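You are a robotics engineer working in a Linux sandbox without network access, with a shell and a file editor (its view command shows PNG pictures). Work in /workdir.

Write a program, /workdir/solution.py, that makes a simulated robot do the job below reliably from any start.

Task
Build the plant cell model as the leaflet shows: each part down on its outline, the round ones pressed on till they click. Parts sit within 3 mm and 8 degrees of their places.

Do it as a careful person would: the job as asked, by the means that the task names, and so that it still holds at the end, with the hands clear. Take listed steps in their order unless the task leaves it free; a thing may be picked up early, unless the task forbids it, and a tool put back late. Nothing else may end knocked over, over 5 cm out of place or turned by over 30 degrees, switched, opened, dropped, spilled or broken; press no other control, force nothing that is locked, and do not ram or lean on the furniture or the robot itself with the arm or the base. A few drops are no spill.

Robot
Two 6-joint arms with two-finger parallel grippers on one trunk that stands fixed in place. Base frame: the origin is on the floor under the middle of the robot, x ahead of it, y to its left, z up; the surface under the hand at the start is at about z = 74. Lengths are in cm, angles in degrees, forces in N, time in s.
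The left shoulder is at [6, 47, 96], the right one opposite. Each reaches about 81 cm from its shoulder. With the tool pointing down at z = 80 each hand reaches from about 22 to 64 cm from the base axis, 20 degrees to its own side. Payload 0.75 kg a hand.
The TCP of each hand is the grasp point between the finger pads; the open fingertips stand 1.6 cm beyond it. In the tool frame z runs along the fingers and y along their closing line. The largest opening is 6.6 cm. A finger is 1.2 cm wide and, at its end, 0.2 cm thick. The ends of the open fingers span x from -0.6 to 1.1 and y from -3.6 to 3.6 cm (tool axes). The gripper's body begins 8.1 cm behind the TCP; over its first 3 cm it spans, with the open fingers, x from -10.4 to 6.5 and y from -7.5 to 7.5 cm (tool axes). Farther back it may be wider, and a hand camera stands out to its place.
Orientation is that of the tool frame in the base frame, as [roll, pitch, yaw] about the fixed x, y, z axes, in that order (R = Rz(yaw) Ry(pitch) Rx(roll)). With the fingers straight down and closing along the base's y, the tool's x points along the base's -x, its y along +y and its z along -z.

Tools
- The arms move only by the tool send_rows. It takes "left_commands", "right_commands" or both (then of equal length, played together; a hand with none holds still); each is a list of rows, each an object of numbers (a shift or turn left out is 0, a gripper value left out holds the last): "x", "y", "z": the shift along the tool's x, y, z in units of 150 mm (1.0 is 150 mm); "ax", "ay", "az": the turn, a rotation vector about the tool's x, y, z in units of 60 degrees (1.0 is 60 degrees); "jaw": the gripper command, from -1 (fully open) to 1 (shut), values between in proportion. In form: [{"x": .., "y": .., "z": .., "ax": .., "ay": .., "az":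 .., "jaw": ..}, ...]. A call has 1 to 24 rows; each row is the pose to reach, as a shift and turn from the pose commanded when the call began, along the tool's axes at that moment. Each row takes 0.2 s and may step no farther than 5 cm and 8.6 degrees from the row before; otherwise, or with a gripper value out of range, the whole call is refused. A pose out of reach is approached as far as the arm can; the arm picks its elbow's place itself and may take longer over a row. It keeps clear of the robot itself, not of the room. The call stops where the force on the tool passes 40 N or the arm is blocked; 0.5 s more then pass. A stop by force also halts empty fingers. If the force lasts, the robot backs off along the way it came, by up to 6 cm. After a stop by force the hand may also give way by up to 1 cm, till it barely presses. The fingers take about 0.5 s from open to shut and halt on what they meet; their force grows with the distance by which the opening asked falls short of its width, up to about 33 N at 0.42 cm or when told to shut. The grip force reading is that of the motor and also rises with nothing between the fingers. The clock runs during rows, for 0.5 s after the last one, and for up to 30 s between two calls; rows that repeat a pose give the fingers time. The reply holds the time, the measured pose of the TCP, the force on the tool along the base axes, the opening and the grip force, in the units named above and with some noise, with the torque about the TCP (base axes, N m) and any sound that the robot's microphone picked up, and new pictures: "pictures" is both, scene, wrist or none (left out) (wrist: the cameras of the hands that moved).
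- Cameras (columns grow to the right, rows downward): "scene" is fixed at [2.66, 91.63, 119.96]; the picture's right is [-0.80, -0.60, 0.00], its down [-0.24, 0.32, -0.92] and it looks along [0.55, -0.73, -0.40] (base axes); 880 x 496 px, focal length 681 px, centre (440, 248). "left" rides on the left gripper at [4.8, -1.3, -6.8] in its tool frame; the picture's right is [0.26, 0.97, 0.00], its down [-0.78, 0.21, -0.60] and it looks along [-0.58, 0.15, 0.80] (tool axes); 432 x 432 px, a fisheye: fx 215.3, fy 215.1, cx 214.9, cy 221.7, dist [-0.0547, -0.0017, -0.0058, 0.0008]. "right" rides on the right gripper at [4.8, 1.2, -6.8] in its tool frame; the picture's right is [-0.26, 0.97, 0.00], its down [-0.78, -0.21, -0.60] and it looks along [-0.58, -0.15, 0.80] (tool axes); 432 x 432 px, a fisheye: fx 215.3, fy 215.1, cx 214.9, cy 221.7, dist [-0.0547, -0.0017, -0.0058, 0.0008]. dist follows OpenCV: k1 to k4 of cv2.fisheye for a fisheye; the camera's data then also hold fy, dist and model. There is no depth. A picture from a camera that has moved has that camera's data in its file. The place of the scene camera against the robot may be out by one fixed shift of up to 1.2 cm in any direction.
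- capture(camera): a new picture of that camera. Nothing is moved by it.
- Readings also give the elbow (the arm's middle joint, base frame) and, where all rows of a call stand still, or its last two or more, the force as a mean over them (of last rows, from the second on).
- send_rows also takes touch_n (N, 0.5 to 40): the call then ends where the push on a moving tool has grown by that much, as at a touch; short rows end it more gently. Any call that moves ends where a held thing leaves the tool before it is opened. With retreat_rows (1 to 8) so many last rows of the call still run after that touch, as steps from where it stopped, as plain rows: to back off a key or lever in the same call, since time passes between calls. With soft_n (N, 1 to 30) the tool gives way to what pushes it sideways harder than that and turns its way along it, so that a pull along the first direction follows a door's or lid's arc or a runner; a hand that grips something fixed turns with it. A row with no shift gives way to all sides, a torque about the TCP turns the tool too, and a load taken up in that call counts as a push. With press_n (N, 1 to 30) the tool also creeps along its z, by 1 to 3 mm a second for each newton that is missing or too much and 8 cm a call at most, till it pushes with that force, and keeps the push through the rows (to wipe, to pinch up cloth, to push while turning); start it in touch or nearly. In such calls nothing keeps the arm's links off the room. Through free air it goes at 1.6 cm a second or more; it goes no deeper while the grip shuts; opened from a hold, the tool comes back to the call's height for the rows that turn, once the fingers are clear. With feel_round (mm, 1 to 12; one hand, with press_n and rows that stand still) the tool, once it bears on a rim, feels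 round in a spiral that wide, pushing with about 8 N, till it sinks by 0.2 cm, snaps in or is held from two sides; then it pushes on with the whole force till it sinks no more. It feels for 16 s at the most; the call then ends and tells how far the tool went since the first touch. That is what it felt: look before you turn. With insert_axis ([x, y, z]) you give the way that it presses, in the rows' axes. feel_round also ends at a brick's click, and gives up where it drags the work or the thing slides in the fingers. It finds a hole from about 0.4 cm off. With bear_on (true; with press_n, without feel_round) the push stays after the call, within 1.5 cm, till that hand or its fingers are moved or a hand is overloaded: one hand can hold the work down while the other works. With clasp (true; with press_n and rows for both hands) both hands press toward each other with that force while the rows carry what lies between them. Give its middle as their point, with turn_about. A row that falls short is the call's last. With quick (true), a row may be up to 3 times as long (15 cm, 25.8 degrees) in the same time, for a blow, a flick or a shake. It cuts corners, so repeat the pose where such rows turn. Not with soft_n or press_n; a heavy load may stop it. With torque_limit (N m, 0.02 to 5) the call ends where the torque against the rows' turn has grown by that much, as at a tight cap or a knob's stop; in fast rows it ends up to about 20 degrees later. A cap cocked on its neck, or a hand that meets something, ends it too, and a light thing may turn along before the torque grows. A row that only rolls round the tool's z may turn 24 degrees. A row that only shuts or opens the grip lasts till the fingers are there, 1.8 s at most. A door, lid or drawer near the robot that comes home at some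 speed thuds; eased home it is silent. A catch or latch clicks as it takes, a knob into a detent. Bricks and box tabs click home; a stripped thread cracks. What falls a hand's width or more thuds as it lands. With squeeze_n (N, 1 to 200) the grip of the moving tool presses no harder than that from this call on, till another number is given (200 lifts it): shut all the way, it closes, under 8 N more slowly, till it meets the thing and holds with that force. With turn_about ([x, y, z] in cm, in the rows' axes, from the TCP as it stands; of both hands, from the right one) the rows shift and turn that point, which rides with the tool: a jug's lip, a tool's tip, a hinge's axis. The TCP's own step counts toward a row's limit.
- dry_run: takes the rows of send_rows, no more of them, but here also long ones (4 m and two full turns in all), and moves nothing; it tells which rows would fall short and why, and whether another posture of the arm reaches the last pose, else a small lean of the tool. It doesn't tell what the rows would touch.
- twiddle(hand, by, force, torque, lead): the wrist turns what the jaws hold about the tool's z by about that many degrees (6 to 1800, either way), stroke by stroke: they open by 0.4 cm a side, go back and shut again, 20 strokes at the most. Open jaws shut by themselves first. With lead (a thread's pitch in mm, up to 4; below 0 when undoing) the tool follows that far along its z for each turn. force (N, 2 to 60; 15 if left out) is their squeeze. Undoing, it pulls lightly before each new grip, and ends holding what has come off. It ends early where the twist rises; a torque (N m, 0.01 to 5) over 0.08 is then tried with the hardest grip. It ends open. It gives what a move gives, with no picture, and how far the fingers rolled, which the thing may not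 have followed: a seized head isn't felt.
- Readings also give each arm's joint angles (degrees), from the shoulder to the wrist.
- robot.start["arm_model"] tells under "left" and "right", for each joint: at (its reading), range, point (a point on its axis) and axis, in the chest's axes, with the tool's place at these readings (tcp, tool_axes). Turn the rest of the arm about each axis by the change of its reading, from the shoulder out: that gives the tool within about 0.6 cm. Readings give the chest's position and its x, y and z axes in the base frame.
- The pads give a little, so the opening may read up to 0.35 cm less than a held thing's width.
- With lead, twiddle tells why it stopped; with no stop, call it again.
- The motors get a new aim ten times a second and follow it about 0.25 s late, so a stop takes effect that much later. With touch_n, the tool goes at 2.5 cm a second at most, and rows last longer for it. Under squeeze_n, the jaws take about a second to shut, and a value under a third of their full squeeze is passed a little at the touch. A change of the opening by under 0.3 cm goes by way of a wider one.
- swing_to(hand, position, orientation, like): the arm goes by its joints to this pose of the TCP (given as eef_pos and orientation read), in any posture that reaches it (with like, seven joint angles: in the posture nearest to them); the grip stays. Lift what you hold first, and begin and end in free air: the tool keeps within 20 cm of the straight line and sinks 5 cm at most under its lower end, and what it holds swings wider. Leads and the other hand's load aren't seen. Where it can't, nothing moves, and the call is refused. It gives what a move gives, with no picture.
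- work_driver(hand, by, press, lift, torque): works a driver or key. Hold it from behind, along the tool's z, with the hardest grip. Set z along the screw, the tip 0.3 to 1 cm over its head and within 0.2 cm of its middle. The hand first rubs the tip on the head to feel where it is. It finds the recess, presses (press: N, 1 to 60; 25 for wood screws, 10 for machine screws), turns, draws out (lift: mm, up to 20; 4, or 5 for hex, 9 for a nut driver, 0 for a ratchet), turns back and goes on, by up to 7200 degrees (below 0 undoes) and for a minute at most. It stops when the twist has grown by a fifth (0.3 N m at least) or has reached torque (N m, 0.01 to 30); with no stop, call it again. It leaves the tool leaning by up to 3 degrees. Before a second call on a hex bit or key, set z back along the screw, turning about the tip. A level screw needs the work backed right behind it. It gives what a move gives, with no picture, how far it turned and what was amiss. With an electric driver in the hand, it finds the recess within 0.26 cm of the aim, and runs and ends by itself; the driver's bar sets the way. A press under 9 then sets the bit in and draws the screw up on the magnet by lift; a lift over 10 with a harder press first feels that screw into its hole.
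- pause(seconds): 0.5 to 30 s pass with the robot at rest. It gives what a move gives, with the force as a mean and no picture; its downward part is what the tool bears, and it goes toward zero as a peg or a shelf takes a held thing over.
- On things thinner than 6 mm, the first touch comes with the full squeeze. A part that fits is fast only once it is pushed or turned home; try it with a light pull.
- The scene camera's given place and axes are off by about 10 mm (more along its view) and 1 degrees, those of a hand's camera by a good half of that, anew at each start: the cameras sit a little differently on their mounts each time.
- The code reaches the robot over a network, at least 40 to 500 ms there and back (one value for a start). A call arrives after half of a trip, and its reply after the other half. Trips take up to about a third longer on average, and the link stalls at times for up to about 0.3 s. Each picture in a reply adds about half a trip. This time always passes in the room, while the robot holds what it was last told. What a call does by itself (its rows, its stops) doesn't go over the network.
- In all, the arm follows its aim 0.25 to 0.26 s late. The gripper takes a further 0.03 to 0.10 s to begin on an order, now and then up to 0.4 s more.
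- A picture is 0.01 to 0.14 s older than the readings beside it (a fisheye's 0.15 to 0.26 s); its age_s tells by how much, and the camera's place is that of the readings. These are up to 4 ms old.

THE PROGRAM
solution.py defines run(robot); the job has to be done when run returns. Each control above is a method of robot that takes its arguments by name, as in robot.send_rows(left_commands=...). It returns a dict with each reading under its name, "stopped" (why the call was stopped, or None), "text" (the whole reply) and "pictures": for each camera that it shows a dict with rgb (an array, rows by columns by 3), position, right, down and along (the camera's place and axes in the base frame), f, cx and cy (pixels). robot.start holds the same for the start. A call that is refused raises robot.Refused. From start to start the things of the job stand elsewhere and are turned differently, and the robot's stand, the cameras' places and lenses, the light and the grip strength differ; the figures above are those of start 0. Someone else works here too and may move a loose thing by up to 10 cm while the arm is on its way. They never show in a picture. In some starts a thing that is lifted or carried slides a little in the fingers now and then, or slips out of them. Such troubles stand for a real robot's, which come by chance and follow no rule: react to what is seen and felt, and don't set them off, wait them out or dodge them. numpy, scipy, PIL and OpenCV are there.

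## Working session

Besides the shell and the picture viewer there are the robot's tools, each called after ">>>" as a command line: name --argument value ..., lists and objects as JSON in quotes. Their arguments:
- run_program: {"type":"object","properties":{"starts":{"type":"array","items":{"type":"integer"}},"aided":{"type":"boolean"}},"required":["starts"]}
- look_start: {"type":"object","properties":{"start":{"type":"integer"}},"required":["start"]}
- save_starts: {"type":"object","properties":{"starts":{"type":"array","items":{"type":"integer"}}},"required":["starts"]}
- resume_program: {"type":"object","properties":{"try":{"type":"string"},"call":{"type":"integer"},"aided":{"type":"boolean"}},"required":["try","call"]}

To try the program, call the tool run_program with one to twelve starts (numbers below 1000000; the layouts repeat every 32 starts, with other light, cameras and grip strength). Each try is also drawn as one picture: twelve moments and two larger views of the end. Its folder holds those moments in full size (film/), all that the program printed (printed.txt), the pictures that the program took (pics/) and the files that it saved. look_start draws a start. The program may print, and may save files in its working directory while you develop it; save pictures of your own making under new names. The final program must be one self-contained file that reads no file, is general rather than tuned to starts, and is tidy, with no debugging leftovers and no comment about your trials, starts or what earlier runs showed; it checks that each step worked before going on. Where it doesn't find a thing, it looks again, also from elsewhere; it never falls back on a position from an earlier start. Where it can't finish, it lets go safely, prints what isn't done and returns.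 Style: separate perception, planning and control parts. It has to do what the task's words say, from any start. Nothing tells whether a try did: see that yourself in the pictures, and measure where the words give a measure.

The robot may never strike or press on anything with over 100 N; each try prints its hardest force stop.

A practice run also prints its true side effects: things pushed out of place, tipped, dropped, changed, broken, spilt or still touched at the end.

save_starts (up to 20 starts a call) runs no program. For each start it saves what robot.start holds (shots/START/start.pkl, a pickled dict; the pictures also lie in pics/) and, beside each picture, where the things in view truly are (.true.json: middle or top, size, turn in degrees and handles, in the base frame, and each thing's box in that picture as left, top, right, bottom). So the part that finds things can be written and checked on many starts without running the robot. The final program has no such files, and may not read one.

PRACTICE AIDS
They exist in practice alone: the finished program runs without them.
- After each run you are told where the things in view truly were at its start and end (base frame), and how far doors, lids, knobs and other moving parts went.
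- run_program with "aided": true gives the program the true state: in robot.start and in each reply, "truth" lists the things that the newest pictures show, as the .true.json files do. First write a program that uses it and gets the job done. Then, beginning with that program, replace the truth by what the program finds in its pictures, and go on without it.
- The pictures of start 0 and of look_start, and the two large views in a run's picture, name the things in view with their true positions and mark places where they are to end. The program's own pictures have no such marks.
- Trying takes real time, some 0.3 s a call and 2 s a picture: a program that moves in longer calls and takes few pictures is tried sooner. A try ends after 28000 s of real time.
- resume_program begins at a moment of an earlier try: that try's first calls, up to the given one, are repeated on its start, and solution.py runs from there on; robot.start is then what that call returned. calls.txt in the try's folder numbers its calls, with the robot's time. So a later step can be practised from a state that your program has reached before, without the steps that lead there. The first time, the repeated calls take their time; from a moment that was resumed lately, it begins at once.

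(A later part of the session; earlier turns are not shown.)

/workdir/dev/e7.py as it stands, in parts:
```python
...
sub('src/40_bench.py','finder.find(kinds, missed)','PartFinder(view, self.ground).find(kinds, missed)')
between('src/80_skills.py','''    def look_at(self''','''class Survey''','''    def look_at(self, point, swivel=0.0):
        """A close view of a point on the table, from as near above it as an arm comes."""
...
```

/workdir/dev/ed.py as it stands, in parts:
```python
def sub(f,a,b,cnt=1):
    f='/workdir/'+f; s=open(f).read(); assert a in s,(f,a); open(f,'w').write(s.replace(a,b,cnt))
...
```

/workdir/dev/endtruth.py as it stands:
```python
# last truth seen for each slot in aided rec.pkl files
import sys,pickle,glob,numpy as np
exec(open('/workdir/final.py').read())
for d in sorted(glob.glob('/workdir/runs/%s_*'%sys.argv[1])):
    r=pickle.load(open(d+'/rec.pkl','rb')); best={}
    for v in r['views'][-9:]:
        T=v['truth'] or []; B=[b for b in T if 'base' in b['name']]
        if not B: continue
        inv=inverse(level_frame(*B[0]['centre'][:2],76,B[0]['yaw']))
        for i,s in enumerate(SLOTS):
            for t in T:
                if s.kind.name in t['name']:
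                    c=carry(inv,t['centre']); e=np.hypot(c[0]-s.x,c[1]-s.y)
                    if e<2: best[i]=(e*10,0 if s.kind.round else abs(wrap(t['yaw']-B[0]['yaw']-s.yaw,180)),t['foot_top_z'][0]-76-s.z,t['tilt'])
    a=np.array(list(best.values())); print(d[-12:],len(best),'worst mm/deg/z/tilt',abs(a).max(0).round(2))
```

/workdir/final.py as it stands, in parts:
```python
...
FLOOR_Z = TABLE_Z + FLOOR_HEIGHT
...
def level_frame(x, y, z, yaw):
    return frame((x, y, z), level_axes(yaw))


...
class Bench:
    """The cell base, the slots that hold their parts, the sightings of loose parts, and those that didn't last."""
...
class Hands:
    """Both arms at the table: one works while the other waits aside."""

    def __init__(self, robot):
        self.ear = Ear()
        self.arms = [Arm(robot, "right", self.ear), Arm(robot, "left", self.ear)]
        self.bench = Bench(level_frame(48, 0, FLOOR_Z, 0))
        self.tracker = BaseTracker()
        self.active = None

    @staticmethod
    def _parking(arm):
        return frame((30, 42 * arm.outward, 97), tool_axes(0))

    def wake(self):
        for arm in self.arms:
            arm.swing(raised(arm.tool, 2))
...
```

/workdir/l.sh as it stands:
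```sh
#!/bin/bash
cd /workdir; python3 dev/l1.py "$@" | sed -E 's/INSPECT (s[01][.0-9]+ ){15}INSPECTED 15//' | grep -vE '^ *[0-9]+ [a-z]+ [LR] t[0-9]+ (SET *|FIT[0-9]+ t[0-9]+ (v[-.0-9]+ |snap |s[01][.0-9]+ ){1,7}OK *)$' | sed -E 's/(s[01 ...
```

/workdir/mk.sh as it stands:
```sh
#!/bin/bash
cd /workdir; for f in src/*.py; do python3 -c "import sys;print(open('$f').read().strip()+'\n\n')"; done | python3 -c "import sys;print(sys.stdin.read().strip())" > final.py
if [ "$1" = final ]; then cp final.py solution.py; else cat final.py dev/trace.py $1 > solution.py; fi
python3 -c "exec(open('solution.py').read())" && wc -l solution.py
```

>>> run_program --starts '[163,164,165,166,167,168,169,170,171,172,173,174]' --aided true

```text
start 163: the program ran to its end; ended at 902 s after 513 calls; force stops 0; side effects: none; picture: runs/027_start163/film.png
truly, at the start (base frame, cm): cell base middle [42.5, 0.4, 75.3], turned -10.0 degrees; blue vacuole middle [51.9, -30.2, 75.9], turned -67.0 degrees; green chloroplast middle [44.1, -43.6, 74.9], turned -156.0 degrees; green chloroplast middle [41.2, 37.5, 75.5], turned -87.0 degrees; green chloroplast middle [58.0, -18.5, 75.5], turned -32.0 degrees; orange mitochondrion middle [63.8, 17.1, 74.9], turned -104.0 degrees; orange mitochondrion middle [42.3, -30.8, 75.5], turned 121.0 degrees; orange mitochondrion middle [34.4, 25.8, 74.9], turned 136.0 degrees; pink golgi body middle [65.1, -39.8, 74.9], turned 86.0 degrees; teal reticulum middle [45.2, 25.9, 75.5], turned -26.0 degrees; yellow reticulum middle [68.9, 31.7, 74.9], turned -77.0 degrees; purple nucleus middle [69.1, 41.9, 75.4], turned -18.0 degrees; red vesicle middle [52.5, 30.3, 75.5], turned -33.0 degrees; red vesicle middle [64.0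, -12.5, 74.9], turned -62.0 degrees; white starch grain middle [36.6, -18.2, 75.0], turned 74.0 degrees; black nucleolus middle [55.8, 25.0, 75.4], turned -34.0 degrees
truly, at the end (base frame, cm): cell base middle [39.9, 0.0, 75.3], turned -11.0 degrees; blue vacuole middle [43.0, -0.5, 77.3], turned 169.0 degrees; green chloroplast middle [48.8, 5.1, 76.9], turned -24.0 degrees; green chloroplast middle [37.1, 8.2, 76.9], turned -3.0 degrees; green chloroplast middle [51.0, -2.0, 76.9], turned 78.0 degrees; orange mitochondrion middle [31.4, 9.0, 76.9], turned 19.0 degrees; orange mitochondrion middle [45.7, -8.0, 76.9], turned 157.0 degrees; orange mitochondrion middle [42.8, 6.0, 76.9], turned 9.0 degrees; pink golgi body middle [39.4, -6.6, 76.9], turned 179.0 degrees; teal reticulum middle [30.5, -1.9, 76.9], turned -18.0 degrees; yellow reticulum middle [32.0, -6.3, 76.9], turned -11.0 degrees; purple nucleus middle [31.7, 3.4, 77.5], turned -75.0 degrees; red vesicle middle [35.7, -3.5, 76.9], turned -59.0 degrees; red vesicle middle [49.6, -7.4, 76.9], turned -83.0 degrees; white starch grain middle [37.0, 4.3, 77.0], turned 4.0 degrees; black nucleolus middle [31.7, 3.4, 79.1], turned 92.0 degrees

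start 164: the program ran to its end; ended at 778 s after 465 calls; force stops 0; side effects: none; picture: runs/027_start164/film.png
truly, at the start (base frame, cm): cell base middle [51.0, -7.0, 75.3], turned -90.0 degrees; blue vacuole middle [61.0, -39.8, 75.9], turned -88.0 degrees; green chloroplast middle [31.4, -37.8, 74.9], turned -11.0 degrees; green chloroplast middle [51.9, 25.9, 75.5], turned 119.0 degrees; green chloroplast middle [35.0, -18.5, 74.9], turned -126.0 degrees; orange mitochondrion middle [33.6, 18.8, 74.9], turned -99.0 degrees; orange mitochondrion middle [29.5, -30.5, 74.9], turned -99.0 degrees; orange mitochondrion middle [44.6, 14.6, 75.5], turned 132.0 degrees; pink golgi body middle [40.7, -50.7, 74.9], turned 15.0 degrees; teal reticulum middle [43.3, 27.1, 75.5], turned -88.0 degrees; yellow reticulum middle [29.9, 11.5, 74.9], turned 53.0 degrees; purple nucleus middle [60.4, 24.7, 76.0], turned 126.0 degrees; red vesicle middle [48.2, 31.6, 75.5], turned -170.0 degrees; red vesicle middle [65.5, -22.0, 74.9], turned 92.0 degrees; white starch grain middle [52.4, -27.6, 75.6], turned -48.0 degrees; black nucleolus middle [47.1, 24.2, 75.4], turned 152.0 degrees
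truly, at the end (base frame, cm): cell base middle [36.8, -7.5, 75.3], turned -90.0 degrees; blue vacuole middle [36.7, -10.7, 77.3], turned 90.0 degrees; green chloroplast middle [36.8, -18.8, 76.9], turned 0.0 degrees; green chloroplast middle [44.3, -3.4, 76.9], turned 98.0 degrees; green chloroplast middle [43.4, -15.3, 76.9], turned 75.0 degrees; orange mitochondrion middle [43.2, -9.3, 76.9], turned -70.0 degrees; orange mitochondrion middle [30.0, -14.6, 76.9], turned -102.0 degrees; orange mitochondrion middle [44.0, 2.5, 76.9], turned 119.0 degrees; pink golgi body middle [30.2, -8.2, 76.9], turned 100.0 degrees; teal reticulum middle [33.3, 1.3, 76.9], turned -98.0 degrees; yellow reticulum middle [29.1, -0.9, 76.9], turned -90.0 degrees; purple nucleus middle [38.6, 1.1, 77.5], turned 83.0 degrees; red vesicle middle [32.6, -4.1, 76.9], turned 135.0 degrees; red vesicle middle [31.2, -18.5, 76.9], turned -36.0 degrees; white starch grain middle [40.4, -3.9, 77.0], turned -75.0 degrees; black nucleolus middle [38.6, 1.1, 79.1], turned 122.0 degrees

start 165: the program ran to its end; ended at 903 s after 456 calls; force stops 0; side effects: none; picture: runs/027_start165/film.png
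truly, at the start (base frame, cm): cell base middle [45.2, 7.1, 75.3], turned -175.0 degrees; blue vacuole middle [53.0, -32.7, 75.9], turned 159.0 degrees; green chloroplast middle [34.0, -17.4, 74.9], turned -5.0 degrees; green chloroplast middle [42.6, 25.0, 75.5], turned 102.0 degrees; green chloroplast middle [60.4, -23.8, 75.5], turned 109.0 degrees; orange mitochondrion middle [34.7, 32.4, 74.9], turned 130.0 degrees; orange mitochondrion middle [34.7, -33.6, 74.9], turned -133.0 degrees; orange mitochondrion middle [68.7, 35.1, 74.9], turned -52.0 degrees; pink golgi body middle [35.1, -40.7, 74.9], turned 155.0 degrees; teal reticulum middle [37.2, 49.4, 74.9], turned 134.0 degrees; yellow reticulum middle [46.8, 25.9, 75.5], turned -102.0 degrees; purple nucleus middle [45.9, 39.7, 76.0], turned -101.0 degrees; red vesicle middle [64.0, 19.5, 74.9], turned 124.0 degrees; red vesicle middle [63.6, -12.0, 74.9], turned 8.0 degrees; white starch grain middle [63.4, -41.4, 75.0], turned -136.0 degrees; black nucleolus middle [47.4, 33.5, 75.4], turned -123.0 degrees
truly, at the end (base frame, cm): cell base middle [37.0, 2.7, 75.3], turned -175.0 degrees; blue vacuole middle [33.8, 2.6, 77.3], turned 4.0 degrees; green chloroplast middle [29.7, -4.5, 76.9], turned -10.0 degrees; green chloroplast middle [25.7, 1.8, 76.9], turned 95.0 degrees; green chloroplast middle [41.8, -4.4, 76.9], turned 13.0 degrees; orange mitochondrion middle [29.3, 8.9, 76.9], turned 173.0 degrees; orange mitochondrion middle [47.5, -3.6, 76.9], turned -145.0 degrees; orange mitochondrion middle [35.7, -3.8, 76.9], turned 25.0 degrees; pink golgi body middle [35.6, 9.3, 76.9], turned 15.0 degrees; teal reticulum middle [45.5, 7.1, 76.9], turned 177.0 degrees; yellow reticulum middle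 [42.9, 11.0, 76.9], turned -175.0 degrees; purple nucleus middle [45.7, 1.6, 77.5], turned -37.0 degrees; red vesicle middle [25.6, 7.3, 76.9], turned -5.0 degrees; red vesicle middle [40.0, 7.2, 76.9], turned 44.0 degrees; white starch grain middle [40.9, -0.6, 77.0], turned -42.0 degrees; black nucleolus middle [45.7, 1.6, 79.1], turned 167.0 degrees

start 166: the program ran to its end; ended at 1035 s after 611 calls; force stops 0; side effects: none; picture: runs/027_start166/film.png
truly, at the start (base frame, cm): cell base middle [51.8, -18.3, 75.3], turned 87.0 degrees; blue vacuole middle [57.0, -51.5, 75.9], turned -5.0 degrees; green chloroplast middle [35.6, -33.4, 74.9], turned -153.0 degrees; green chloroplast middle [28.1, 12.3, 74.9], turned 47.0 degrees; green chloroplast middle [59.5, -42.0, 75.5], turned 5.0 degrees; orange mitochondrion middle [37.4, 26.7, 74.9], turned 57.0 degrees; orange mitochondrion middle [36.6, -23.4, 74.9], turned -77.0 degrees; orange mitochondrion middle [32.6, -8.2, 74.9], turned -56.0 degrees; pink golgi body middle [24.6, -37.4, 74.9], turned 88.0 degrees; teal reticulum middle [62.1, 15.2, 75.5], turned -80.0 degrees; yellow reticulum middle [34.7, 4.7, 74.9], turned -160.0 degrees; purple nucleus middle [68.7, 10.6, 75.4], turned -161.0 degrees; red vesicle middle [46.1, 31.4, 74.9], turned -112.0 degrees; red vesicle middle [51.5, -61.7, 74.9], turned -4.0 degrees; white starch grain middle [44.3, -47.8, 75.6], turned 106.0 degrees; black nucleolus middle [56.4, 8.4, 75.4], turned -30.0 degrees
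truly, at the end (base frame, cm): cell base middle [37.0, -18.3, 75.3], turned 87.0 degrees; blue vacuole middle [37.3, -15.1, 77.3], turned 87.0 degrees; green chloroplast middle [37.6, -7.0, 76.9], turned 177.0 degrees; green chloroplast middle [30.8, -10.3, 76.9], turned 72.0 degrees; green chloroplast middle [29.4, -22.2, 76.9], turned 96.0 degrees; orange mitochondrion middle [30.8, -16.3, 76.9], turned -73.0 degrees; orange mitochondrion middle [29.4, -28.0, 76.9], turned -63.0 degrees; orange mitochondrion middle [44.2, -11.4, 76.9], turned -105.0 degrees; pink golgi body middle [43.7, -17.8, 76.9], turned 94.0 degrees; teal reticulum middle [40.3, -27.3, 76.9], turned -101.0 degrees; yellow reticulum middle [44.5, -25.3, 76.9], turned -92.0 degrees; purple nucleus middle [34.9, -26.8, 77.5], turned -84.0 degrees; red vesicle middle [43.0, -7.6, 76.9], turned 172.0 degrees; red vesicle middle [41.1, -21.9, 76.9], turned -52.0 degrees; white starch grain middle [33.3, -21.8, 77.0], turned -152.0 degrees; black nucleolus middle [34.9, -26.8, 79.1], turned 104.0 degrees

start 167: the program ran to its end; ended at 848 s after 520 calls; force stops 0; side effects: none; picture: runs/027_start167/film.png
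truly, at the start (base frame, cm): cell base middle [51.4, 1.8, 75.3], turned -90.0 degrees; blue vacuole middle [60.3, -29.7, 75.9], turned 82.0 degrees; green chloroplast middle [32.3, 4.0, 74.9], turned 114.0 degrees; green chloroplast middle [59.1, 34.4, 75.5], turned 156.0 degrees; green chloroplast middle [31.0, -34.7, 74.9], turned -61.0 degrees; orange mitochondrion middle [49.2, 40.8, 75.5], turned -27.0 degrees; orange mitochondrion middle [40.9, -39.5, 74.9], turned 62.0 degrees; orange mitochondrion middle [25.0, 25.4, 74.9], turned 31.0 degrees; pink golgi body middle [31.5, -10.6, 74.9], turned 90.0 degrees; teal reticulum middle [42.8, 51.1, 74.9], turned -98.0 degrees; yellow reticulum middle [38.6, 43.5, 74.9], turned 86.0 degrees; purple nucleus middle [59.5, 28.5, 76.0], turned -90.0 degrees; red vesicle middle [37.3, 10.0, 74.9], turned -65.0 degrees; red vesicle middle [55.5, -16.7, 75.5], turned 97.0 degrees; white starch grain middle [68.6, -38.7, 75.0], turned -50.0 degrees; black nucleolus middle [45.5, 26.3, 75.4], turned -42.0 degrees
truly, at the end (base frame, cm): cell base middle [37.4, 2.3, 75.3], turned -90.0 degrees; blue vacuole middle [37.5, -0.9, 77.3], turned 90.0 degrees; green chloroplast middle [37.3, -9.0, 76.9], turned 0.0 degrees; green chloroplast middle [44.9, 6.4, 76.9], turned 97.0 degrees; green chloroplast middle [44.0, -5.5, 76.9], turned -105.0 degrees; orange mitochondrion middle [44.7, 12.2, 76.9], turned -61.0 degrees; orange mitochondrion middle [30.5, -4.8, 76.9], turned 78.0 degrees; orange mitochondrion middle [43.8, 0.5, 76.9], turned 110.0 degrees; pink golgi body middle [30.8, 1.6, 76.9], turned 100.0 degrees; teal reticulum middle [33.9, 11.1, 76.9], turned 82.0 degrees; yellow reticulum middle [29.8, 8.9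, 76.9], turned 90.0 degrees; purple nucleus middle [39.2, 10.9, 77.5], turned 45.0 degrees; red vesicle middle [33.2, 5.7, 76.9], turned -145.0 degrees; red vesicle middle [31.8, -8.7, 76.9], turned -98.0 degrees; white starch grain middle [41.0, 5.9, 77.0], turned -18.0 degrees; black nucleolus middle [39.2, 10.9, 79.1], turned 168.0 degrees

start 168: the program ran to its end; ended at 926 s after 587 calls; force stops 0; side effects: none; picture: runs/027_start168/film.png
truly, at the start (base frame, cm): cell base middle [48.2, -0.7, 75.3], turned -171.0 degrees; blue vacuole middle [59.2, -25.5, 75.9], turned -38.0 degrees; green chloroplast middle [43.2, -43.3, 74.9], turned 75.0 degrees; green chloroplast middle [48.9, 32.8, 75.5], turned 151.0 degrees; green chloroplast middle [43.4, -25.4, 75.5], turned -44.0 degrees; orange mitochondrion middle [60.0, 39.0, 75.5], turned -121.0 degrees; orange mitochondrion middle [29.6, -26.7, 74.9], turned -8.0 degrees; orange mitochondrion middle [48.7, 19.7, 74.9], turned -162.0 degrees; pink golgi body middle [31.5, -36.4, 74.9], turned -40.0 degrees; teal reticulum middle [69.8, 42.7, 74.9], turned -72.0 degrees; yellow reticulum middle [30.1, 16.2, 74.9], turned 15.0 degrees; purple nucleus middle [68.4, 29.7, 75.4], turned -40.0 degrees; red vesicle middle [23.7, 25.4, 74.9], turned 92.0 degrees; red vesicle middle [38.5, -19.7, 74.9], turned 156.0 degrees; white starch grain middle [50.6, -25.3, 75.6], turned 26.0 degrees; black nucleolus middle [61.5, 24.4, 75.4], turned -45.0 degrees
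truly, at the end (base frame, cm): cell base middle [40.2, -0.3, 75.3], turned -170.0 degrees; blue vacuole middle [37.0, -0.9, 77.3], turned 10.0 degrees; green chloroplast middle [33.6, -8.1, 76.9], turned -5.0 degrees; green chloroplast middle [29.0, -2.2, 76.9], turned 99.0 degrees; green chloroplast middle [45.6, -7.0, 76.9], turned 18.0 degrees; orange mitochondrion middle [51.2, -5.7, 76.9], turned 40.0 degrees; orange mitochondrion middle [39.4, -6.9, 76.9], turned 30.0 degrees; orange mitochondrion middle [31.9, 5.2, 76.9], turned 178.0 degrees; pink golgi body middle [38.3, 6.0, 76.9], turned -161.0 degrees; teal reticulum middle [48.2, 4.7, 76.9], turned 2.0 degrees; yellow reticulum middle [45.4, 8.4, 76.9], turned 10.0 degrees; purple nucleus middle [48.9, -0.6, 77.5], turned -73.0 degrees; red vesicle middle [42.8, 4.4, 76.9], turned -49.0 degrees; red vesicle middle [28.4, 3.3, 76.9], turned -30.0 degrees; white starch grain middle [44.3, -3.3, 77.0], turned 51.0 degrees; black nucleolus middle [48.9, -0.6, 79.1], turned -35.0 degrees

start 169: the program ran to its end; ended at 890 s after 479 calls; force stops 0; side effects: none; picture: runs/027_start169/film.png
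truly, at the start (base frame, cm): cell base middle [48.4, 4.3, 75.3], turned -157.0 degrees; blue vacuole middle [59.0, -29.7, 75.9], turned -8.0 degrees; green chloroplast middle [42.4, -18.2, 75.5], turned -6.0 degrees; green chloroplast middle [48.5, 24.1, 75.5], turned -14.0 degrees; green chloroplast middle [49.7, -42.7, 74.9], turned 148.0 degrees; orange mitochondrion middle [46.9, 37.8, 75.5], turned -103.0 degrees; orange mitochondrion middle [33.9, -42.2, 74.9], turned -52.0 degrees; orange mitochondrion middle [36.5, 24.4, 74.9], turned 106.0 degrees; pink golgi body middle [47.7, -30.1, 75.5], turned 112.0 degrees; teal reticulum middle [60.4, 39.6, 75.5], turned -71.0 degrees; yellow reticulum middle [30.8, 25.1, 74.9], turned -58.0 degrees; purple nucleus middle [72.0, 33.0, 75.4], turned 17.0 degrees; red vesicle middle [73.7, 27.2, 74.9], turned -161.0 degrees; red vesicle middle [32.3, -24.8, 74.9], turned -66.0 degrees; white starch grain middle [32.7, -15.6, 75.0], turned 157.0 degrees; black nucleolus middle [53.6, 39.9, 75.4], turned 129.0 degrees
truly, at the end (base frame, cm): cell base middle [40.6, 4.3, 75.3], turned -158.0 degrees; blue vacuole middle [37.7, 3.2, 77.3], turned 22.0 degrees; green chloroplast middle [47.3, -1.0, 76.9], turned 30.0 degrees; green chloroplast middle [30.2, 0.0, 76.9], turned -68.0 degrees; green chloroplast middle [35.9, -4.7, 76.9], turned -172.0 degrees; orange mitochondrion middle [31.4, 7.9, 76.9], turned -169.0 degrees; orange mitochondrion middle [41.4, -2.3, 76.9], turned -137.0 degrees; orange mitochondrion middle [52.6, 1.5, 76.9], turned 53.0 degrees; pink golgi body middle [37.4, 10.2, 76.9], turned -148.0 degrees; teal reticulum middle [47.4, 11.0, 76.9], turned -166.0 degrees; yellow reticulum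 middle [43.8, 14.0, 76.9], turned -158.0 degrees; purple nucleus middle [49.2, 5.9, 77.5], turned -3.0 degrees; red vesicle middle [42.2, 9.5, 76.9], turned -87.0 degrees; red vesicle middle [28.3, 5.2, 76.9], turned 32.0 degrees; white starch grain middle [45.3, 2.4, 77.0], turned -108.0 degrees; black nucleolus middle [49.2, 5.9, 79.1], turned 90.0 degrees

start 170: the program ran to its end; ended at 1016 s after 474 calls; force stops 0; side effects: none; picture: runs/027_start170/film.png
truly, at the start (base frame, cm): cell base middle [52.7, -6.9, 75.3], turned -94.0 degrees; blue vacuole middle [57.0, -41.5, 75.9], turned -5.0 degrees; green chloroplast middle [60.5, -34.3, 75.5], turned -51.0 degrees; green chloroplast middle [49.6, 17.3, 75.5], turned -113.0 degrees; green chloroplast middle [65.2, -52.2, 74.9], turned 58.0 degrees; orange mitochondrion middle [68.8, 18.3, 74.9], turned -48.0 degrees; orange mitochondrion middle [41.0, -50.2, 74.9], turned 55.0 degrees; orange mitochondrion middle [59.2, 23.5, 75.5], turned -8.0 degrees; pink golgi body middle [57.4, -28.9, 75.5], turned 9.0 degrees; teal reticulum middle [48.5, 26.9, 75.5], turned -173.0 degrees; yellow reticulum middle [74.0, 23.7, 74.9], turned -107.0 degrees; purple nucleus middle [27.5, 16.3, 75.4], turned -117.0 degrees; red vesicle middle [54.8, 24.3, 75.5], turned 160.0 degrees; red vesicle middle [33.6, -43.7, 74.9], turned 110.0 degrees; white starch grain middle [33.1, -31.2, 75.0], turned 41.0 degrees; black nucleolus middle [35.5, -14.4, 74.8], turned -26.0 degrees
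truly, at the end (base frame, cm): cell base middle [30.5, -5.7, 75.3], turned -94.0 degrees; blue vacuole middle [30.3, -8.8, 77.3], turned 86.0 degrees; green chloroplast middle [29.7, -16.9, 76.9], turned 176.0 degrees; green chloroplast middle [38.3, -2.0, 76.9], turned -87.0 degrees; green chloroplast middle [36.6, -13.9, 76.9], turned 71.0 degrees; orange mitochondrion middle [23.2, -12.3, 76.9], turned 74.0 degrees; orange mitochondrion middle [36.8, -7.9, 76.9], turned 106.0 degrees; orange mitochondrion middle [38.5, 3.8, 76.9], turned -65.0 degrees; pink golgi body middle [23.9, -6.0, 76.9], turned 96.0 degrees; teal reticulum middle [27.6, 3.3, 76.9], turned 78.0 degrees; yellow reticulum middle [23.3, 1.4, 76.9], turned 86.0 degrees; purple nucleus middle [32.9, 2.8, 77.5], turned 74.0 degrees; red vesicle middle [26.6, -2.0, 76.9], turned 64.0 degrees; red vesicle middle [24.2, -16.2, 76.9], turned 152.0 degrees; white starch grain middle [34.4, -2.3, 77.0], turned 111.0 degrees; black nucleolus middle [32.9, 2.8, 79.1], turned -30.0 degrees

start 171: the program ran to its end; ended at 755 s after 482 calls; force stops 0; side effects: none; picture: runs/027_start171/film.png
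truly, at the start (base frame, cm): cell base middle [39.7, -1.0, 75.3], turned -90.0 degrees; blue vacuole middle [57.0, -36.5, 75.9], turned -5.0 degrees; green chloroplast middle [55.2, -23.6, 75.5], turned -143.0 degrees; green chloroplast middle [52.1, 19.0, 75.5], turned -157.0 degrees; green chloroplast middle [49.3, -19.6, 74.9], turned -10.0 degrees; orange mitochondrion middle [42.1, 21.1, 75.5], turned -165.0 degrees; orange mitochondrion middle [48.0, -47.8, 74.9], turned 165.0 degrees; orange mitochondrion middle [49.2, 32.1, 75.5], turned 80.0 degrees; pink golgi body middle [24.6, -33.4, 74.9], turned 175.0 degrees; teal reticulum middle [43.4, 33.2, 75.5], turned -70.0 degrees; yellow reticulum middle [42.0, 46.5, 74.9], turned 117.0 degrees; purple nucleus middle [60.6, 34.9, 76.0], turned 92.0 degrees; red vesicle middle [73.9, 28.6, 74.9], turned 62.0 degrees; red vesicle middle [49.2, -26.3, 75.5], turned -90.0 degrees; white starch grain middle [66.8, -31.7, 75.0], turned 108.0 degrees; black nucleolus middle [46.9, 20.6, 75.4], turned -43.0 degrees
truly, at the end (base frame, cm): cell base middle [39.7, -1.0, 75.3], turned -90.0 degrees; blue vacuole middle [39.7, -4.2, 77.3], turned 90.0 degrees; green chloroplast middle [39.6, -12.3, 76.9], turned 180.0 degrees; green chloroplast middle [47.2, 3.1, 76.9], turned 98.0 degrees; green chloroplast middle [46.2, -8.8, 76.9], turned 75.0 degrees; orange mitochondrion middle [46.9, 9.0, 76.9], turned 120.0 degrees; orange mitochondrion middle [32.9, -8.2, 76.9], turned -102.0 degrees; orange mitochondrion middle [46.1, -2.8, 76.9], turned 110.0 degrees; pink golgi body middle [33.0, -1.8, 76.9], turned 99.0 degrees; teal reticulum middle [36.1, 7.8, 76.9], turned -98.0 degrees; yellow reticulum middle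 [32.0, 5.6, 76.9], turned 91.0 degrees; purple nucleus middle [41.5, 7.6, 77.5], turned 47.0 degrees; red vesicle middle [35.5, 2.4, 76.9], turned 167.0 degrees; red vesicle middle [34.2, -12.0, 76.9], turned -46.0 degrees; white starch grain middle [43.3, 2.6, 77.0], turned 167.0 degrees; black nucleolus middle [41.5, 7.6, 79.1], turned 167.0 degrees

start 172: the program ran to its end; ended at 1024 s after 619 calls; force stops 0; side effects: none; picture: runs/027_start172/film.png
truly, at the start (base frame, cm): cell base middle [52.5, 3.4, 75.3], turned -92.0 degrees; blue vacuole middle [55.9, -40.7, 75.3], turned -2.0 degrees; green chloroplast middle [29.9, -32.0, 74.9], turned 31.0 degrees; green chloroplast middle [30.2, 13.1, 74.9], turned 131.0 degrees; green chloroplast middle [57.3, -25.1, 75.5], turned 78.0 degrees; orange mitochondrion middle [28.1, 25.0, 74.9], turned -167.0 degrees; orange mitochondrion middle [44.1, -40.4, 74.9], turned -156.0 degrees; orange mitochondrion middle [54.9, 40.1, 75.5], turned 50.0 degrees; pink golgi body middle [55.1, -33.9, 75.5], turned 4.0 degrees; teal reticulum middle [57.1, 30.2, 75.5], turned 119.0 degrees; yellow reticulum middle [42.1, 26.7, 75.5], turned 83.0 degrees; purple nucleus middle [67.0, 32.4, 75.4], turned -168.0 degrees; red vesicle middle [34.3, 35.6, 74.9], turned 71.0 degrees; red vesicle middle [60.0, -17.3, 75.5], turned 173.0 degrees; white starch grain middle [31.0, 4.7, 75.0], turned -31.0 degrees; black nucleolus middle [47.3, 33.5, 75.4], turned 50.0 degrees
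truly, at the end (base frame, cm): cell base middle [47.5, 4.0, 75.3], turned -92.0 degrees; blue vacuole middle [47.4, 0.8, 77.3], turned 89.0 degrees; green chloroplast middle [47.2, -7.3, 76.9], turned 178.0 degrees; green chloroplast middle [55.1, 8.0, 76.9], turned -83.0 degrees; green chloroplast middle [53.9, -4.0, 76.9], turned 73.0 degrees; orange mitochondrion middle [55.0, 13.8, 76.9], turned -62.0 degrees; orange mitochondrion middle [40.5, -3.0, 76.9], turned -104.0 degrees; orange mitochondrion middle [53.8, 2.0, 76.9], turned -72.0 degrees; pink golgi body middle [40.9, 3.4, 76.9], turned 99.0 degrees; teal reticulum middle [44.1, 12.9, 76.9], turned 81.0 degrees; yellow reticulum middle [40.0, 10.8, 76.9], turned -91.0 degrees; purple nucleus middle [49.5, 12.5, 77.5], turned 174.0 degrees; red vesicle middle [43.4, 7.5, 76.9], turned -57.0 degrees; red vesicle middle [41.7, -6.9, 76.9], turned 92.0 degrees; white starch grain middle [51.2, 7.5, 77.0], turned -17.0 degrees; black nucleolus middle [49.5, 12.5, 79.1], turned 169.0 degrees

start 173: the program ran to its end; ended at 826 s after 518 calls; force stops 0; side effects: none; picture: runs/027_start173/film.png
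truly, at the start (base frame, cm): cell base middle [49.4, 0.9, 75.3], turned -89.0 degrees; blue vacuole middle [60.1, -21.5, 75.9], turned -102.0 degrees; green chloroplast middle [29.7, -31.1, 74.9], turned -68.0 degrees; green chloroplast middle [37.7, 45.0, 74.9], turned 63.0 degrees; green chloroplast middle [49.6, -44.6, 74.9], turned -16.0 degrees; orange mitochondrion middle [27.8, 30.7, 74.9], turned 142.0 degrees; orange mitochondrion middle [39.2, -41.2, 74.9], turned 130.0 degrees; orange mitochondrion middle [58.3, 35.4, 75.5], turned 110.0 degrees; pink golgi body middle [59.3, -33.1, 75.5], turned 75.0 degrees; teal reticulum middle [58.5, 27.6, 75.5], turned 87.0 degrees; yellow reticulum middle [43.2, 45.2, 74.9], turned -21.0 degrees; purple nucleus middle [52.4, 32.9, 76.0], turned -177.0 degrees; red vesicle middle [66.3, 34.0, 74.9], turned 166.0 degrees; red vesicle middle [54.8, -31.3, 75.5], turned 80.0 degrees; white starch grain middle [49.9, -22.1, 75.6], turned -113.0 degrees; black nucleolus middle [29.6, 11.4, 74.8], turned 140.0 degrees
truly, at the end (base frame, cm): cell base middle [38.0, 1.6, 75.3], turned -88.0 degrees; blue vacuole middle [38.1, -1.6, 77.3], turned -88.0 degrees; green chloroplast middle [44.7, -6.0, 76.9], turned 76.0 degrees; green chloroplast middle [45.3, 6.0, 76.9], turned 99.0 degrees; green chloroplast middle [38.3, -9.7, 76.9], turned 2.0 degrees; orange mitochondrion middle [44.9, 11.7, 76.9], turned 121.0 degrees; orange mitochondrion middle [31.4, -5.8, 76.9], turned -100.0 degrees; orange mitochondrion middle [44.4, 0.0, 76.9], turned 111.0 degrees; pink golgi body middle [31.4, 0.6, 76.9], turned 102.0 degrees; teal reticulum middle [34.2, 10.2, 76.9], turned -96.0 degrees; yellow reticulum middle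 [30.1, 7.9, 76.9], turned -88.0 degrees; purple nucleus middle [39.5, 10.2, 77.5], turned -82.0 degrees; red vesicle middle [33.7, 4.9, 76.9], turned 89.0 degrees; red vesicle middle [32.7, -9.6, 76.9], turned 96.0 degrees; white starch grain middle [41.5, 5.3, 77.0], turned -53.0 degrees; black nucleolus middle [39.5, 10.2, 79.1], turned -26.0 degrees

start 174: the program ran to its end; ended at 1026 s after 494 calls; force stops 0; side effects: none; picture: runs/027_start174/film.png
truly, at the start (base frame, cm): cell base middle [52.8, 7.4, 75.3], turned -89.0 degrees; blue vacuole middle [43.6, -18.3, 75.9], turned 90.0 degrees; green chloroplast middle [35.1, -13.6, 74.9], turned -120.0 degrees; green chloroplast middle [74.0, 34.7, 74.9], turned 64.0 degrees; green chloroplast middle [39.1, -34.3, 74.9], turned 130.0 degrees; orange mitochondrion middle [32.7, 31.6, 74.9], turned -10.0 degrees; orange mitochondrion middle [60.0, -40.3, 74.9], turned 102.0 degrees; orange mitochondrion middle [48.9, 43.2, 75.5], turned 103.0 degrees; pink golgi body middle [50.4, -19.8, 75.5], turned -89.0 degrees; teal reticulum middle [52.8, 31.6, 75.5], turned -103.0 degrees; yellow reticulum middle [23.5, 32.1, 74.9], turned -22.0 degrees; purple nucleus middle [35.0, 14.5, 75.4], turned 128.0 degrees; red vesicle middle [60.9, 34.6, 75.5], turned 157.0 degrees; red vesicle middle [29.1, -18.2, 74.9], turned -116.0 degrees; white starch grain middle [48.6, -35.9, 75.0], turned -38.0 degrees; black nucleolus middle [61.5, 25.5, 74.8], turned -140.0 degrees
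truly, at the end (base frame, cm): cell base middle [37.2, 7.7, 75.3], turned -89.0 degrees; blue vacuole middle [37.4, 4.5, 77.3], turned 91.0 degrees; green chloroplast middle [37.5, -3.6, 76.9], turned -178.0 degrees; green chloroplast middle [44.6, 12.0, 76.9], turned -81.0 degrees; green chloroplast middle [44.0, 0.0, 76.9], turned 76.0 degrees; orange mitochondrion middle [43.6, 6.0, 76.9], turned -69.0 degrees; orange mitochondrion middle [30.6, 0.3, 76.9], turned -101.0 degrees; orange mitochondrion middle [44.2, 17.8, 76.9], turned 121.0 degrees; pink golgi body middle [30.7, 6.8, 76.9], turned -79.0 degrees; teal reticulum middle [33.4, 16.4, 76.9], turned 83.0 degrees; yellow reticulum middle [29.3, 14.1, 76.9], turned -89.0 degrees; purple nucleus middle [38.8, 16.3, 77.5], turned -21.0 degrees; red vesicle middle [32.9, 11.0, 76.9], turned 128.0 degrees; red vesicle middle [31.9, -3.5, 76.9], turned -71.0 degrees; white starch grain middle [40.7, 11.3, 77.0], turned 94.0 degrees; black nucleolus middle [38.8, 16.3, 79.1], turned 74.0 degrees
```

```bash
cd /workdir && python3 dev/endtruth.py 027 && ./l.sh $(ls runs | grep ^027) | head -120
```

```text
027_start163 15 worst mm/deg/z/tilt [1.56 2.   0.   0.  ]
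027_start164 15 worst mm/deg/z/tilt [1. 1. 0. 0.]
027_start165 15 worst mm/deg/z/tilt [1.79 1.   0.   0.  ]
027_start166 15 worst mm/deg/z/tilt [1.67 3.   0.   0.  ]
027_start167 15 worst mm/deg/z/tilt [1.41 1.   0.   0.  ]
027_start168 15 worst mm/deg/z/tilt [1.4 1.  0.  0. ]
027_start169 15 worst mm/deg/z/tilt [1.33 1.   0.   0.  ]
027_start170 15 worst mm/deg/z/tilt [1.23 1.   0.   0.  ]
027_start171 15 worst mm/deg/z/tilt [1. 1. 0. 0.]
027_start172 15 worst mm/deg/z/tilt [1.27 1.   0.   0.  ]
027_start173 15 worst mm/deg/z/tilt [1.88 1.   0.   0.  ]
027_start174 15 worst mm/deg/z/tilt [1.44 1.   0.   0.  ]
== 027_start163 NB NB NB NB pull 3.6 right pulled 
 450 vacuol R t15 SB(454):the vacuole has moved 
 454 vacuol R t15 FIT14 t15 v.75 v.29 v-.01 s0.97 OK INSPECT .. INSPECTED 15 
 513  902 END placed 15 real 1086 cpu 44 pics 157
== 027_start164 NB NB NB NB pull 14.7 right 
  57 chloro R t0 SET pulled 
 100 vesicl L t10 SB(103):the vesicle wasn't seen where it was 
 103 LOOK 
 465  778 END placed 15 real 953 cpu 43 pics 147
== 027_start165 NB NB NB NB NB pull 6.6 right SB(48):the cell base isn't where it was pull 0.0 None 
  48 starch R t10 SB(57):the grip on the starch grain didn't hold 
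 413 vacuol R t10 SB(423):the grip on the vacuole didn't hold 
 456  903 END placed 15 real 1049 cpu 41 pics 146
== 027_start166 NB NB NB NB NB pull 15.5 right 
  74 chloro R t0 SET pulled 
 249 golgi R t20 FIT5 t20 [inhand 258 -.06,.01,-.05,-1.79,-9.19,-8.08] SB(258):the cell base or the held part has moved FIT5 t29 v.81 v.66 v.60 v.46 v.37 v.31 s0.95 OK 
 460 chloro R t0 SB(463):the chloroplast wasn't seen where it was 
 611 1034 END placed 15 real 1217 cpu 48 pics 184
== 027_start167 NB NB NB NB pull 14.7 left 
  57 golgi R t0 SB(61):the golgi body wasn't seen where it was pull 14.7 left 
  72 chloro R t10 SET pulled 
 263 mitoch L t0 FIT6 t0 v.43 v.33 v-.08 [inhand 282 .06,-.00,-.01,.05,-4.28,-.84] s0.9 OK 
 520  848 END placed 15 real 1037 cpu 43 pics 156
== 027_start168 NB NB NB NB pull 8.9 left pulled 
  84 vesicl L t10 FIT1 t10 v.15 v.02 snap F OK 
 172 teal L t30 FIT4 t31 v.46 v.46 v.78 v.77 v.81 F s0.91 OK 
 349 mitoch L t0 SB(364):the grip on the mitochondrion didn't hold 
 489 nucleo L t20 FIT13 t20 v.47 v.63 v.64 v.67 v.70 v.24 snap v.05 OK 
 587  926 END placed 15 real 1148 cpu 46 pics 178
== 027_start169 NB NB NB NB pull 8.7 left pulled 
 236 mitoch R t30 FIT6 t30 v.52 v.42 v.50 v.51 v.42 v.15 v-.11 s1.0 OK 
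 479  889 END placed 15 real 1052 cpu 42 pics 148
== 027_start170 NB NB NB NB pull 16.2 right 
  44 nucleo R t0 SET pulled 
  70 starch R t0 FIT0 t0 SB(79):the cell base or the held part has moved FIT0 t0 v.17 snap v.06 OK pull 0.0 None 
 222 mitoch L t10 FIT6 t10 [inhand 232 .00,.00,-.28,.09,-.12,-.63] v.31 v-.03 s0.87 OK 
 299 chloro L t10 FIT9 t10 v.60 v.75 v.77 v.74 F s0.87 OK 
 443 vacuol R t0 FIT14 t0 [inhand 452 -.02,-.02,-.67,-.69,.35,-.51] v.28 v.00 s0.83 OK  
 474 1016 END placed 15 real 1152 cpu 44 pics 153
== 027_start171 NB NB NB NB pull 0.0 None 
 228 mitoch L t25 FIT7 t25 [inhand 245 -.02,.03,-.26,-.29,-4.72,-4.10] v.18 v.13 v.17 v.14 s0.96 OK 
 435 vacuol R t0 FIT14 t0 [inhand 447 -.04,-.01,-.69,-.32,.66,-.51] v.16 v-.01 v.19 v.02 s0.94 OK  
 482  755 END placed 15 real 979 cpu 42 pics 152
== 027_start172 NB NB NB NB pull 6.1 left pulled 
  93 vesicl R t20 SB(103):the grip on the vesicle didn't hold 
 103 vesicl R t20 SB(105):the vesicle wasn't seen where it was 
 339 mitoch R t10 FIT8 t10 v.52 v.50 v.57 v.50 v.41 v.57 F s0.96 OK 
 415 chloro R t25 FIT10 t25 v.54 v.52 v.48 v.43 v.43 v.65 v.12 v-.07 s0.94 OK 
 496 chloro R t10 FIT11 t10 SB(524):the chloroplast can't be brought over its place FIT11 t10 v.61 v.44 v.19 v-.06 s0.93 OK 
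 585 vacuol R t25 FIT14 t25 [inhand 596 .04,-.02,-.30,-.20,-.38,-.73] v.27 v-.02 s0.93 OK  
 619 1024 END placed 15 real 1250 cpu 51 pics 183
== 027_start173 NB NB NB NB pull 12.7 left 
  44 nucleo L t0 SET pulled 
  68 starch R t20 SB(71):the starch grain wasn't seen where it was 
  71 LOOK 
  73 starch R t20 FIT0 t20 v.34 v.08 snap F OK 
 102 vesicl L t15 SB(116):the grip on the vesicle didn't hold 
 134 vesicl R t0 FIT2 t0 v.50 v.34 v.03 F v.36 snap v.01 OK 
 162 yellow L t0 FIT3 t0 [inhand 172 -.12,-.03,-.41,.16,2.94,-.69] v.33 v-.15 s0.95 OK 
 207 golgi R t0 SB(211):the golgi body wasn't seen where it was 
 352 chloro R t0 FIT11 t0 v.44 v.46 v.50 v.49 v.52 v.50 v.55 F s0.91 OK 
 447 vacuol R t10 FIT14 t10 v.43 v.44 [inhand 487 -.44,.00,.09,.85,-2.71,1.72] SB(487):the vacuole can't be brought over its place FIT14 t9 v.67 v.35 v.13 v-.03 s0.97 OK  
 518  826 END placed 15 real 1057 cpu 44 pics 161
== 027_start174 NB NB NB NB pull 16.5 left 
  44 nucleu L t0 SET pulled 
 347 chloro R t0 SB(349):the chloroplast wasn't seen where it was 
 494 1025 END placed 15 real 1164 cpu 43 pics 152
```

```bash
cd /workdir; cat src/50_kin.py; grep -n -iE "start|trial|\brun|earlier|debug|truth|open\(|print" final.py | grep -vE "pull\.start|self\.start|start, end|start\[|\(start|start @|, start\)|footprint" | cut -c1-170
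```

```text
# ======================================================================
# The arms' geometry and its calibration
# ======================================================================

class Kinematics:
    """One arm's geometry as its motors read it."""

    def __init__(self, model, chest):
        upright, points, axes, limits = np.eye(4), [], [], []
        for angle, point, axis, span in zip(model["at"], model["point"], model["axis"], model["range"]):
            if any(axis):
                points.append(carry(upright, point) + chest)
                axes.append(np.round(upright[:3, :3] @ axis))
                limits.append(span)
                upright = upright @ self._about(np.array(point), -angle * unit(np.array(axis)))
        self.points, self.axes, self.limits = np.array(points), np.array(axes), np.array(limits)
        self.tip = carry(upright, model["tcp"]) + chest
        self.shoulder = self.points[1]
        upper = self.points[2] - self.shoulder
        self.upper_arm, self.crank = np.hypot(upper[0], upper[2]), bearing((upper[2], upper[0]))
        self.forearm = self.points[4, 2] - self.points[2, 2]
        self.hand = self.tip[2] - self.points[4, 2]

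    @staticmethod
    def _about(point, vector):
        axes = turn(vector)
        return frame(point - axes @ point, axes)

    def chain(self, joints):
        """The tool's pose, and a point and the axis of each joint."""
        pose, points, axes = np.eye(4), [], []
        for angle, point, axis in zip(joints, self.points, self.axes):
            points.append(carry(pose, point))
            axes.append(pose[:3, :3] @ axis)
            pose = pose @ self._about(point, angle * axis)
        return pose @ frame(self.tip), np.array(points), np.array(axes)

    def forward(self, joints):
        return self.chain(joints)[0]

    def wrist(self, pose):
        """From the shoulder to the wrist."""
        return pose[..., :3, 3] - self.hand * pose[..., :3, 2] - self.shoulder

    def inverse(self, pose):
        """Joint angles of a pose, or of a stack of poses, elbow up; the arm stretches toward a pose out of reach."""
        x, y, z = np.moveaxis(self.wrist(pose), -1, 0)
        a, b = self.upper_arm, self.forearm
        bend = np.arccos(np.clip((x * x + y * y + z * z - a * a - b * b) / (2 * a * b), -1, 0.985))
        waist, lift = bearing((x, y)), bearing((z, np.hypot(x, y))) - bearing((a + b * np.cos(bend), b * np.sin(bend)))
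        forearm = tool_axes(waist, 180 - lift - np.degrees(bend))
        rest = np.moveaxis(np.swapaxes(forearm, -1, -2) @ pose[..., :3, :3], (-2, -1), (0, 1))
        hand = bearing(rest[:2, 2]), bearing((rest[2, 2], np.hypot(*rest[:2, 2]))), bearing((-rest[2, 0], rest[2, 1]))
        return np.stack([waist, lift - self.crank, np.degrees(bend) + self.crank, *hand], -1) * self.axes.sum(1)

    def jacobian(self, joints):
        """Shift (cm) and turn (degrees) of the tool per degree of each joint."""
        pose, points, axes = self.chain(joints)
        return np.c_[np.radians(np.cross(axes, pose[:3, 3] - points)), axes].T

    def leverage(self, joints):
        """The lever of the hand's weight about each joint, about 1 when stretched out."""
        pose, points, axes = self.chain(joints)
        middle = pose[:3, 3] - self.hand / 2 * pose[:3, 2]
        return (np.cross(middle - points, (0, 0, -1)) * axes).sum(1) / (1, 50, 30, 10, 10, 10)


class ArmModel:
    """Where a hand and its camera truly are for given readings: joint offsets, sag and the camera's seat."""

    SPREAD = np.r_[1.5, 1.0, 1.0, 3.0, 2.0, 3.0,
                   1e-3, 0.4, 0.4, 0.5, 0.5, 1e-3,
                   0.5, 0.5, 0.9, 0.6, 0.6, 0.6]

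    def __init__(self, kinematics, mount):
        self.kinematics, self.given_mount = kinematics, mount
        self.values = np.zeros(len(self.SPREAD))

    @property
    def mount(self):
        return self.given_mount @ twist(self.values[12:])

    @property
    def offsets(self):
        return self.values[:6]

    def bias(self, joints):
        return self.offsets + self.values[6:12] * self.kinematics.leverage(joints)

    def tool(self, joints):
        return self.kinematics.forward(joints + self.bias(joints))

    def camera(self, joints):
        return self.tool(joints) @ self.mount

    def joints(self, tool):
        true = self.kinematics.inverse(tool)
        return true - self.bias(true)


class Calibration:
    """Fits the arms' models to sights of the cell base, which lies level on the table."""

    def __init__(self, models):
        self.models = models
        self.sights = []
        self.series = 0

    def add_sight(self, model, joints, base_in_camera):
        self.sights.append((model, joints, model.kinematics.leverage(joints), base_in_camera, self.series))

    def note_base_moved(self):
        self.series += 1

    def _misses(self, all_values):
        values_of = dict(zip(self.models, np.split(all_values, len(self.models))))
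        misses, groups = [], {}
        for model, joints, leverage, base_in_camera, series in self.sights:
            values = values_of[model]
            tool = model.kinematics.forward(joints + values[:6] + values[6:12] * leverage)
            base = tool @ model.given_mount @ twist(values[12:]) @ base_in_camera
            misses += [(base[2, 3] - FLOOR_Z) / 0.12, *(np.degrees(base[:2, 2]) / 0.25)]
            groups.setdefault(series, []).append(base)
        for bases in groups.values():
            places = np.array([[*base[:2, 3], yaw_of(inverse(bases[0]) @ base)] for base in bases])
            misses += list(((places - places.mean(0)) / (0.15, 0.15, 0.35)).ravel())
        return np.array(misses)

    def solve(self):
        values = np.concatenate([model.values for model in self.models])
        spread = np.tile(ArmModel.SPREAD, len(self.models))
        for tolerance in (20, 4, 2):
            misses = self._misses(values)
            jacobian = np.stack([self._misses(values + 1e-4 * step) - misses for step in np.eye(len(values))], 1) * 1e4
            trust = 1 / (1 + np.square(misses / tolerance))
            normal = jacobian.T @ (jacobian * trust[:, None]) + np.diag(spread ** -2)
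            values = values - np.linalg.solve(normal, jacobian.T @ (trust * misses) + values / spread ** 2)
        for model, part in zip(self.models, np.split(values, len(self.models))):
            model.values = part


29:    Ink is the colour of its printed outline. Its tint (redness and blueness against wood) runs from deep to pale with
362:        """From -1 to 1: how plainly an edge with that normal runs through each pixel."""
410:    """Points of a level square, scale to the cm: columns run along x, rows along y."""
499:    """Finds the cell base's pose in a camera from its rim, its printed outlines and the parts that sit on it."""
1075:    def reopen(self, slot):
1509:    start: np.ndarray
2017:            self.bench.reopen(slot)
2162:            self.bench.reopen(slot)
2217:    def run(self):
2320:            self.bench.reopen(slot)
2363:                    return Fitting(self.handling, load, slot, put.pose).run()
2401:                part = bench.reopen(slot)
2445:def run(robot):
2451:            print(f"Stopped, because {setback}.")
2453:        print("Not in place:", ", ".join(slot.kind.name for slot in builder.bench.open_slots))
```

```bash
cd /workdir/dev && python3 - <<'E'
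from ed import *
sub('src/80_skills.py','''    """Both arms at the table: one works while the other waits aside."""

    def __init__''','''    """Both arms at the table: one works while the other waits aside.

    The first search for the cell base is centred on the middle of the area that both arms reach.
    """

    WORK_AREA = level_frame(48, 0, FLOOR_Z, 0)

    def __init__''')
sub('src/80_skills.py','''Bench(level_frame(48, 0, FLOOR_Z, 0))''','''Bench(self.WORK_AREA)''')
E
cd .. && ./mk.sh final && python3 dev/lint.py | head -2 && cmp final.py solution.py && cp -r src dev/src_028 && md5sum solution.py && tail -15 solution.py
```

```text
2458 solution.py
lines 2459 over120: []
no docstring: []
07e13d3a478ddd98361b4e3110c0d899  solution.py
                return

    def withdraw(self):
        self._persist(self.hands.park)


def run(robot):
    builder = Builder(robot)
    for stage in (builder.build, builder.withdraw):
        try:
            stage()
        except Setback as setback:
            print(f"Stopped, because {setback}.")
    if builder.bench.open_slots:
        print("Not in place:", ", ".join(slot.kind.name for slot in builder.bench.open_slots))
```

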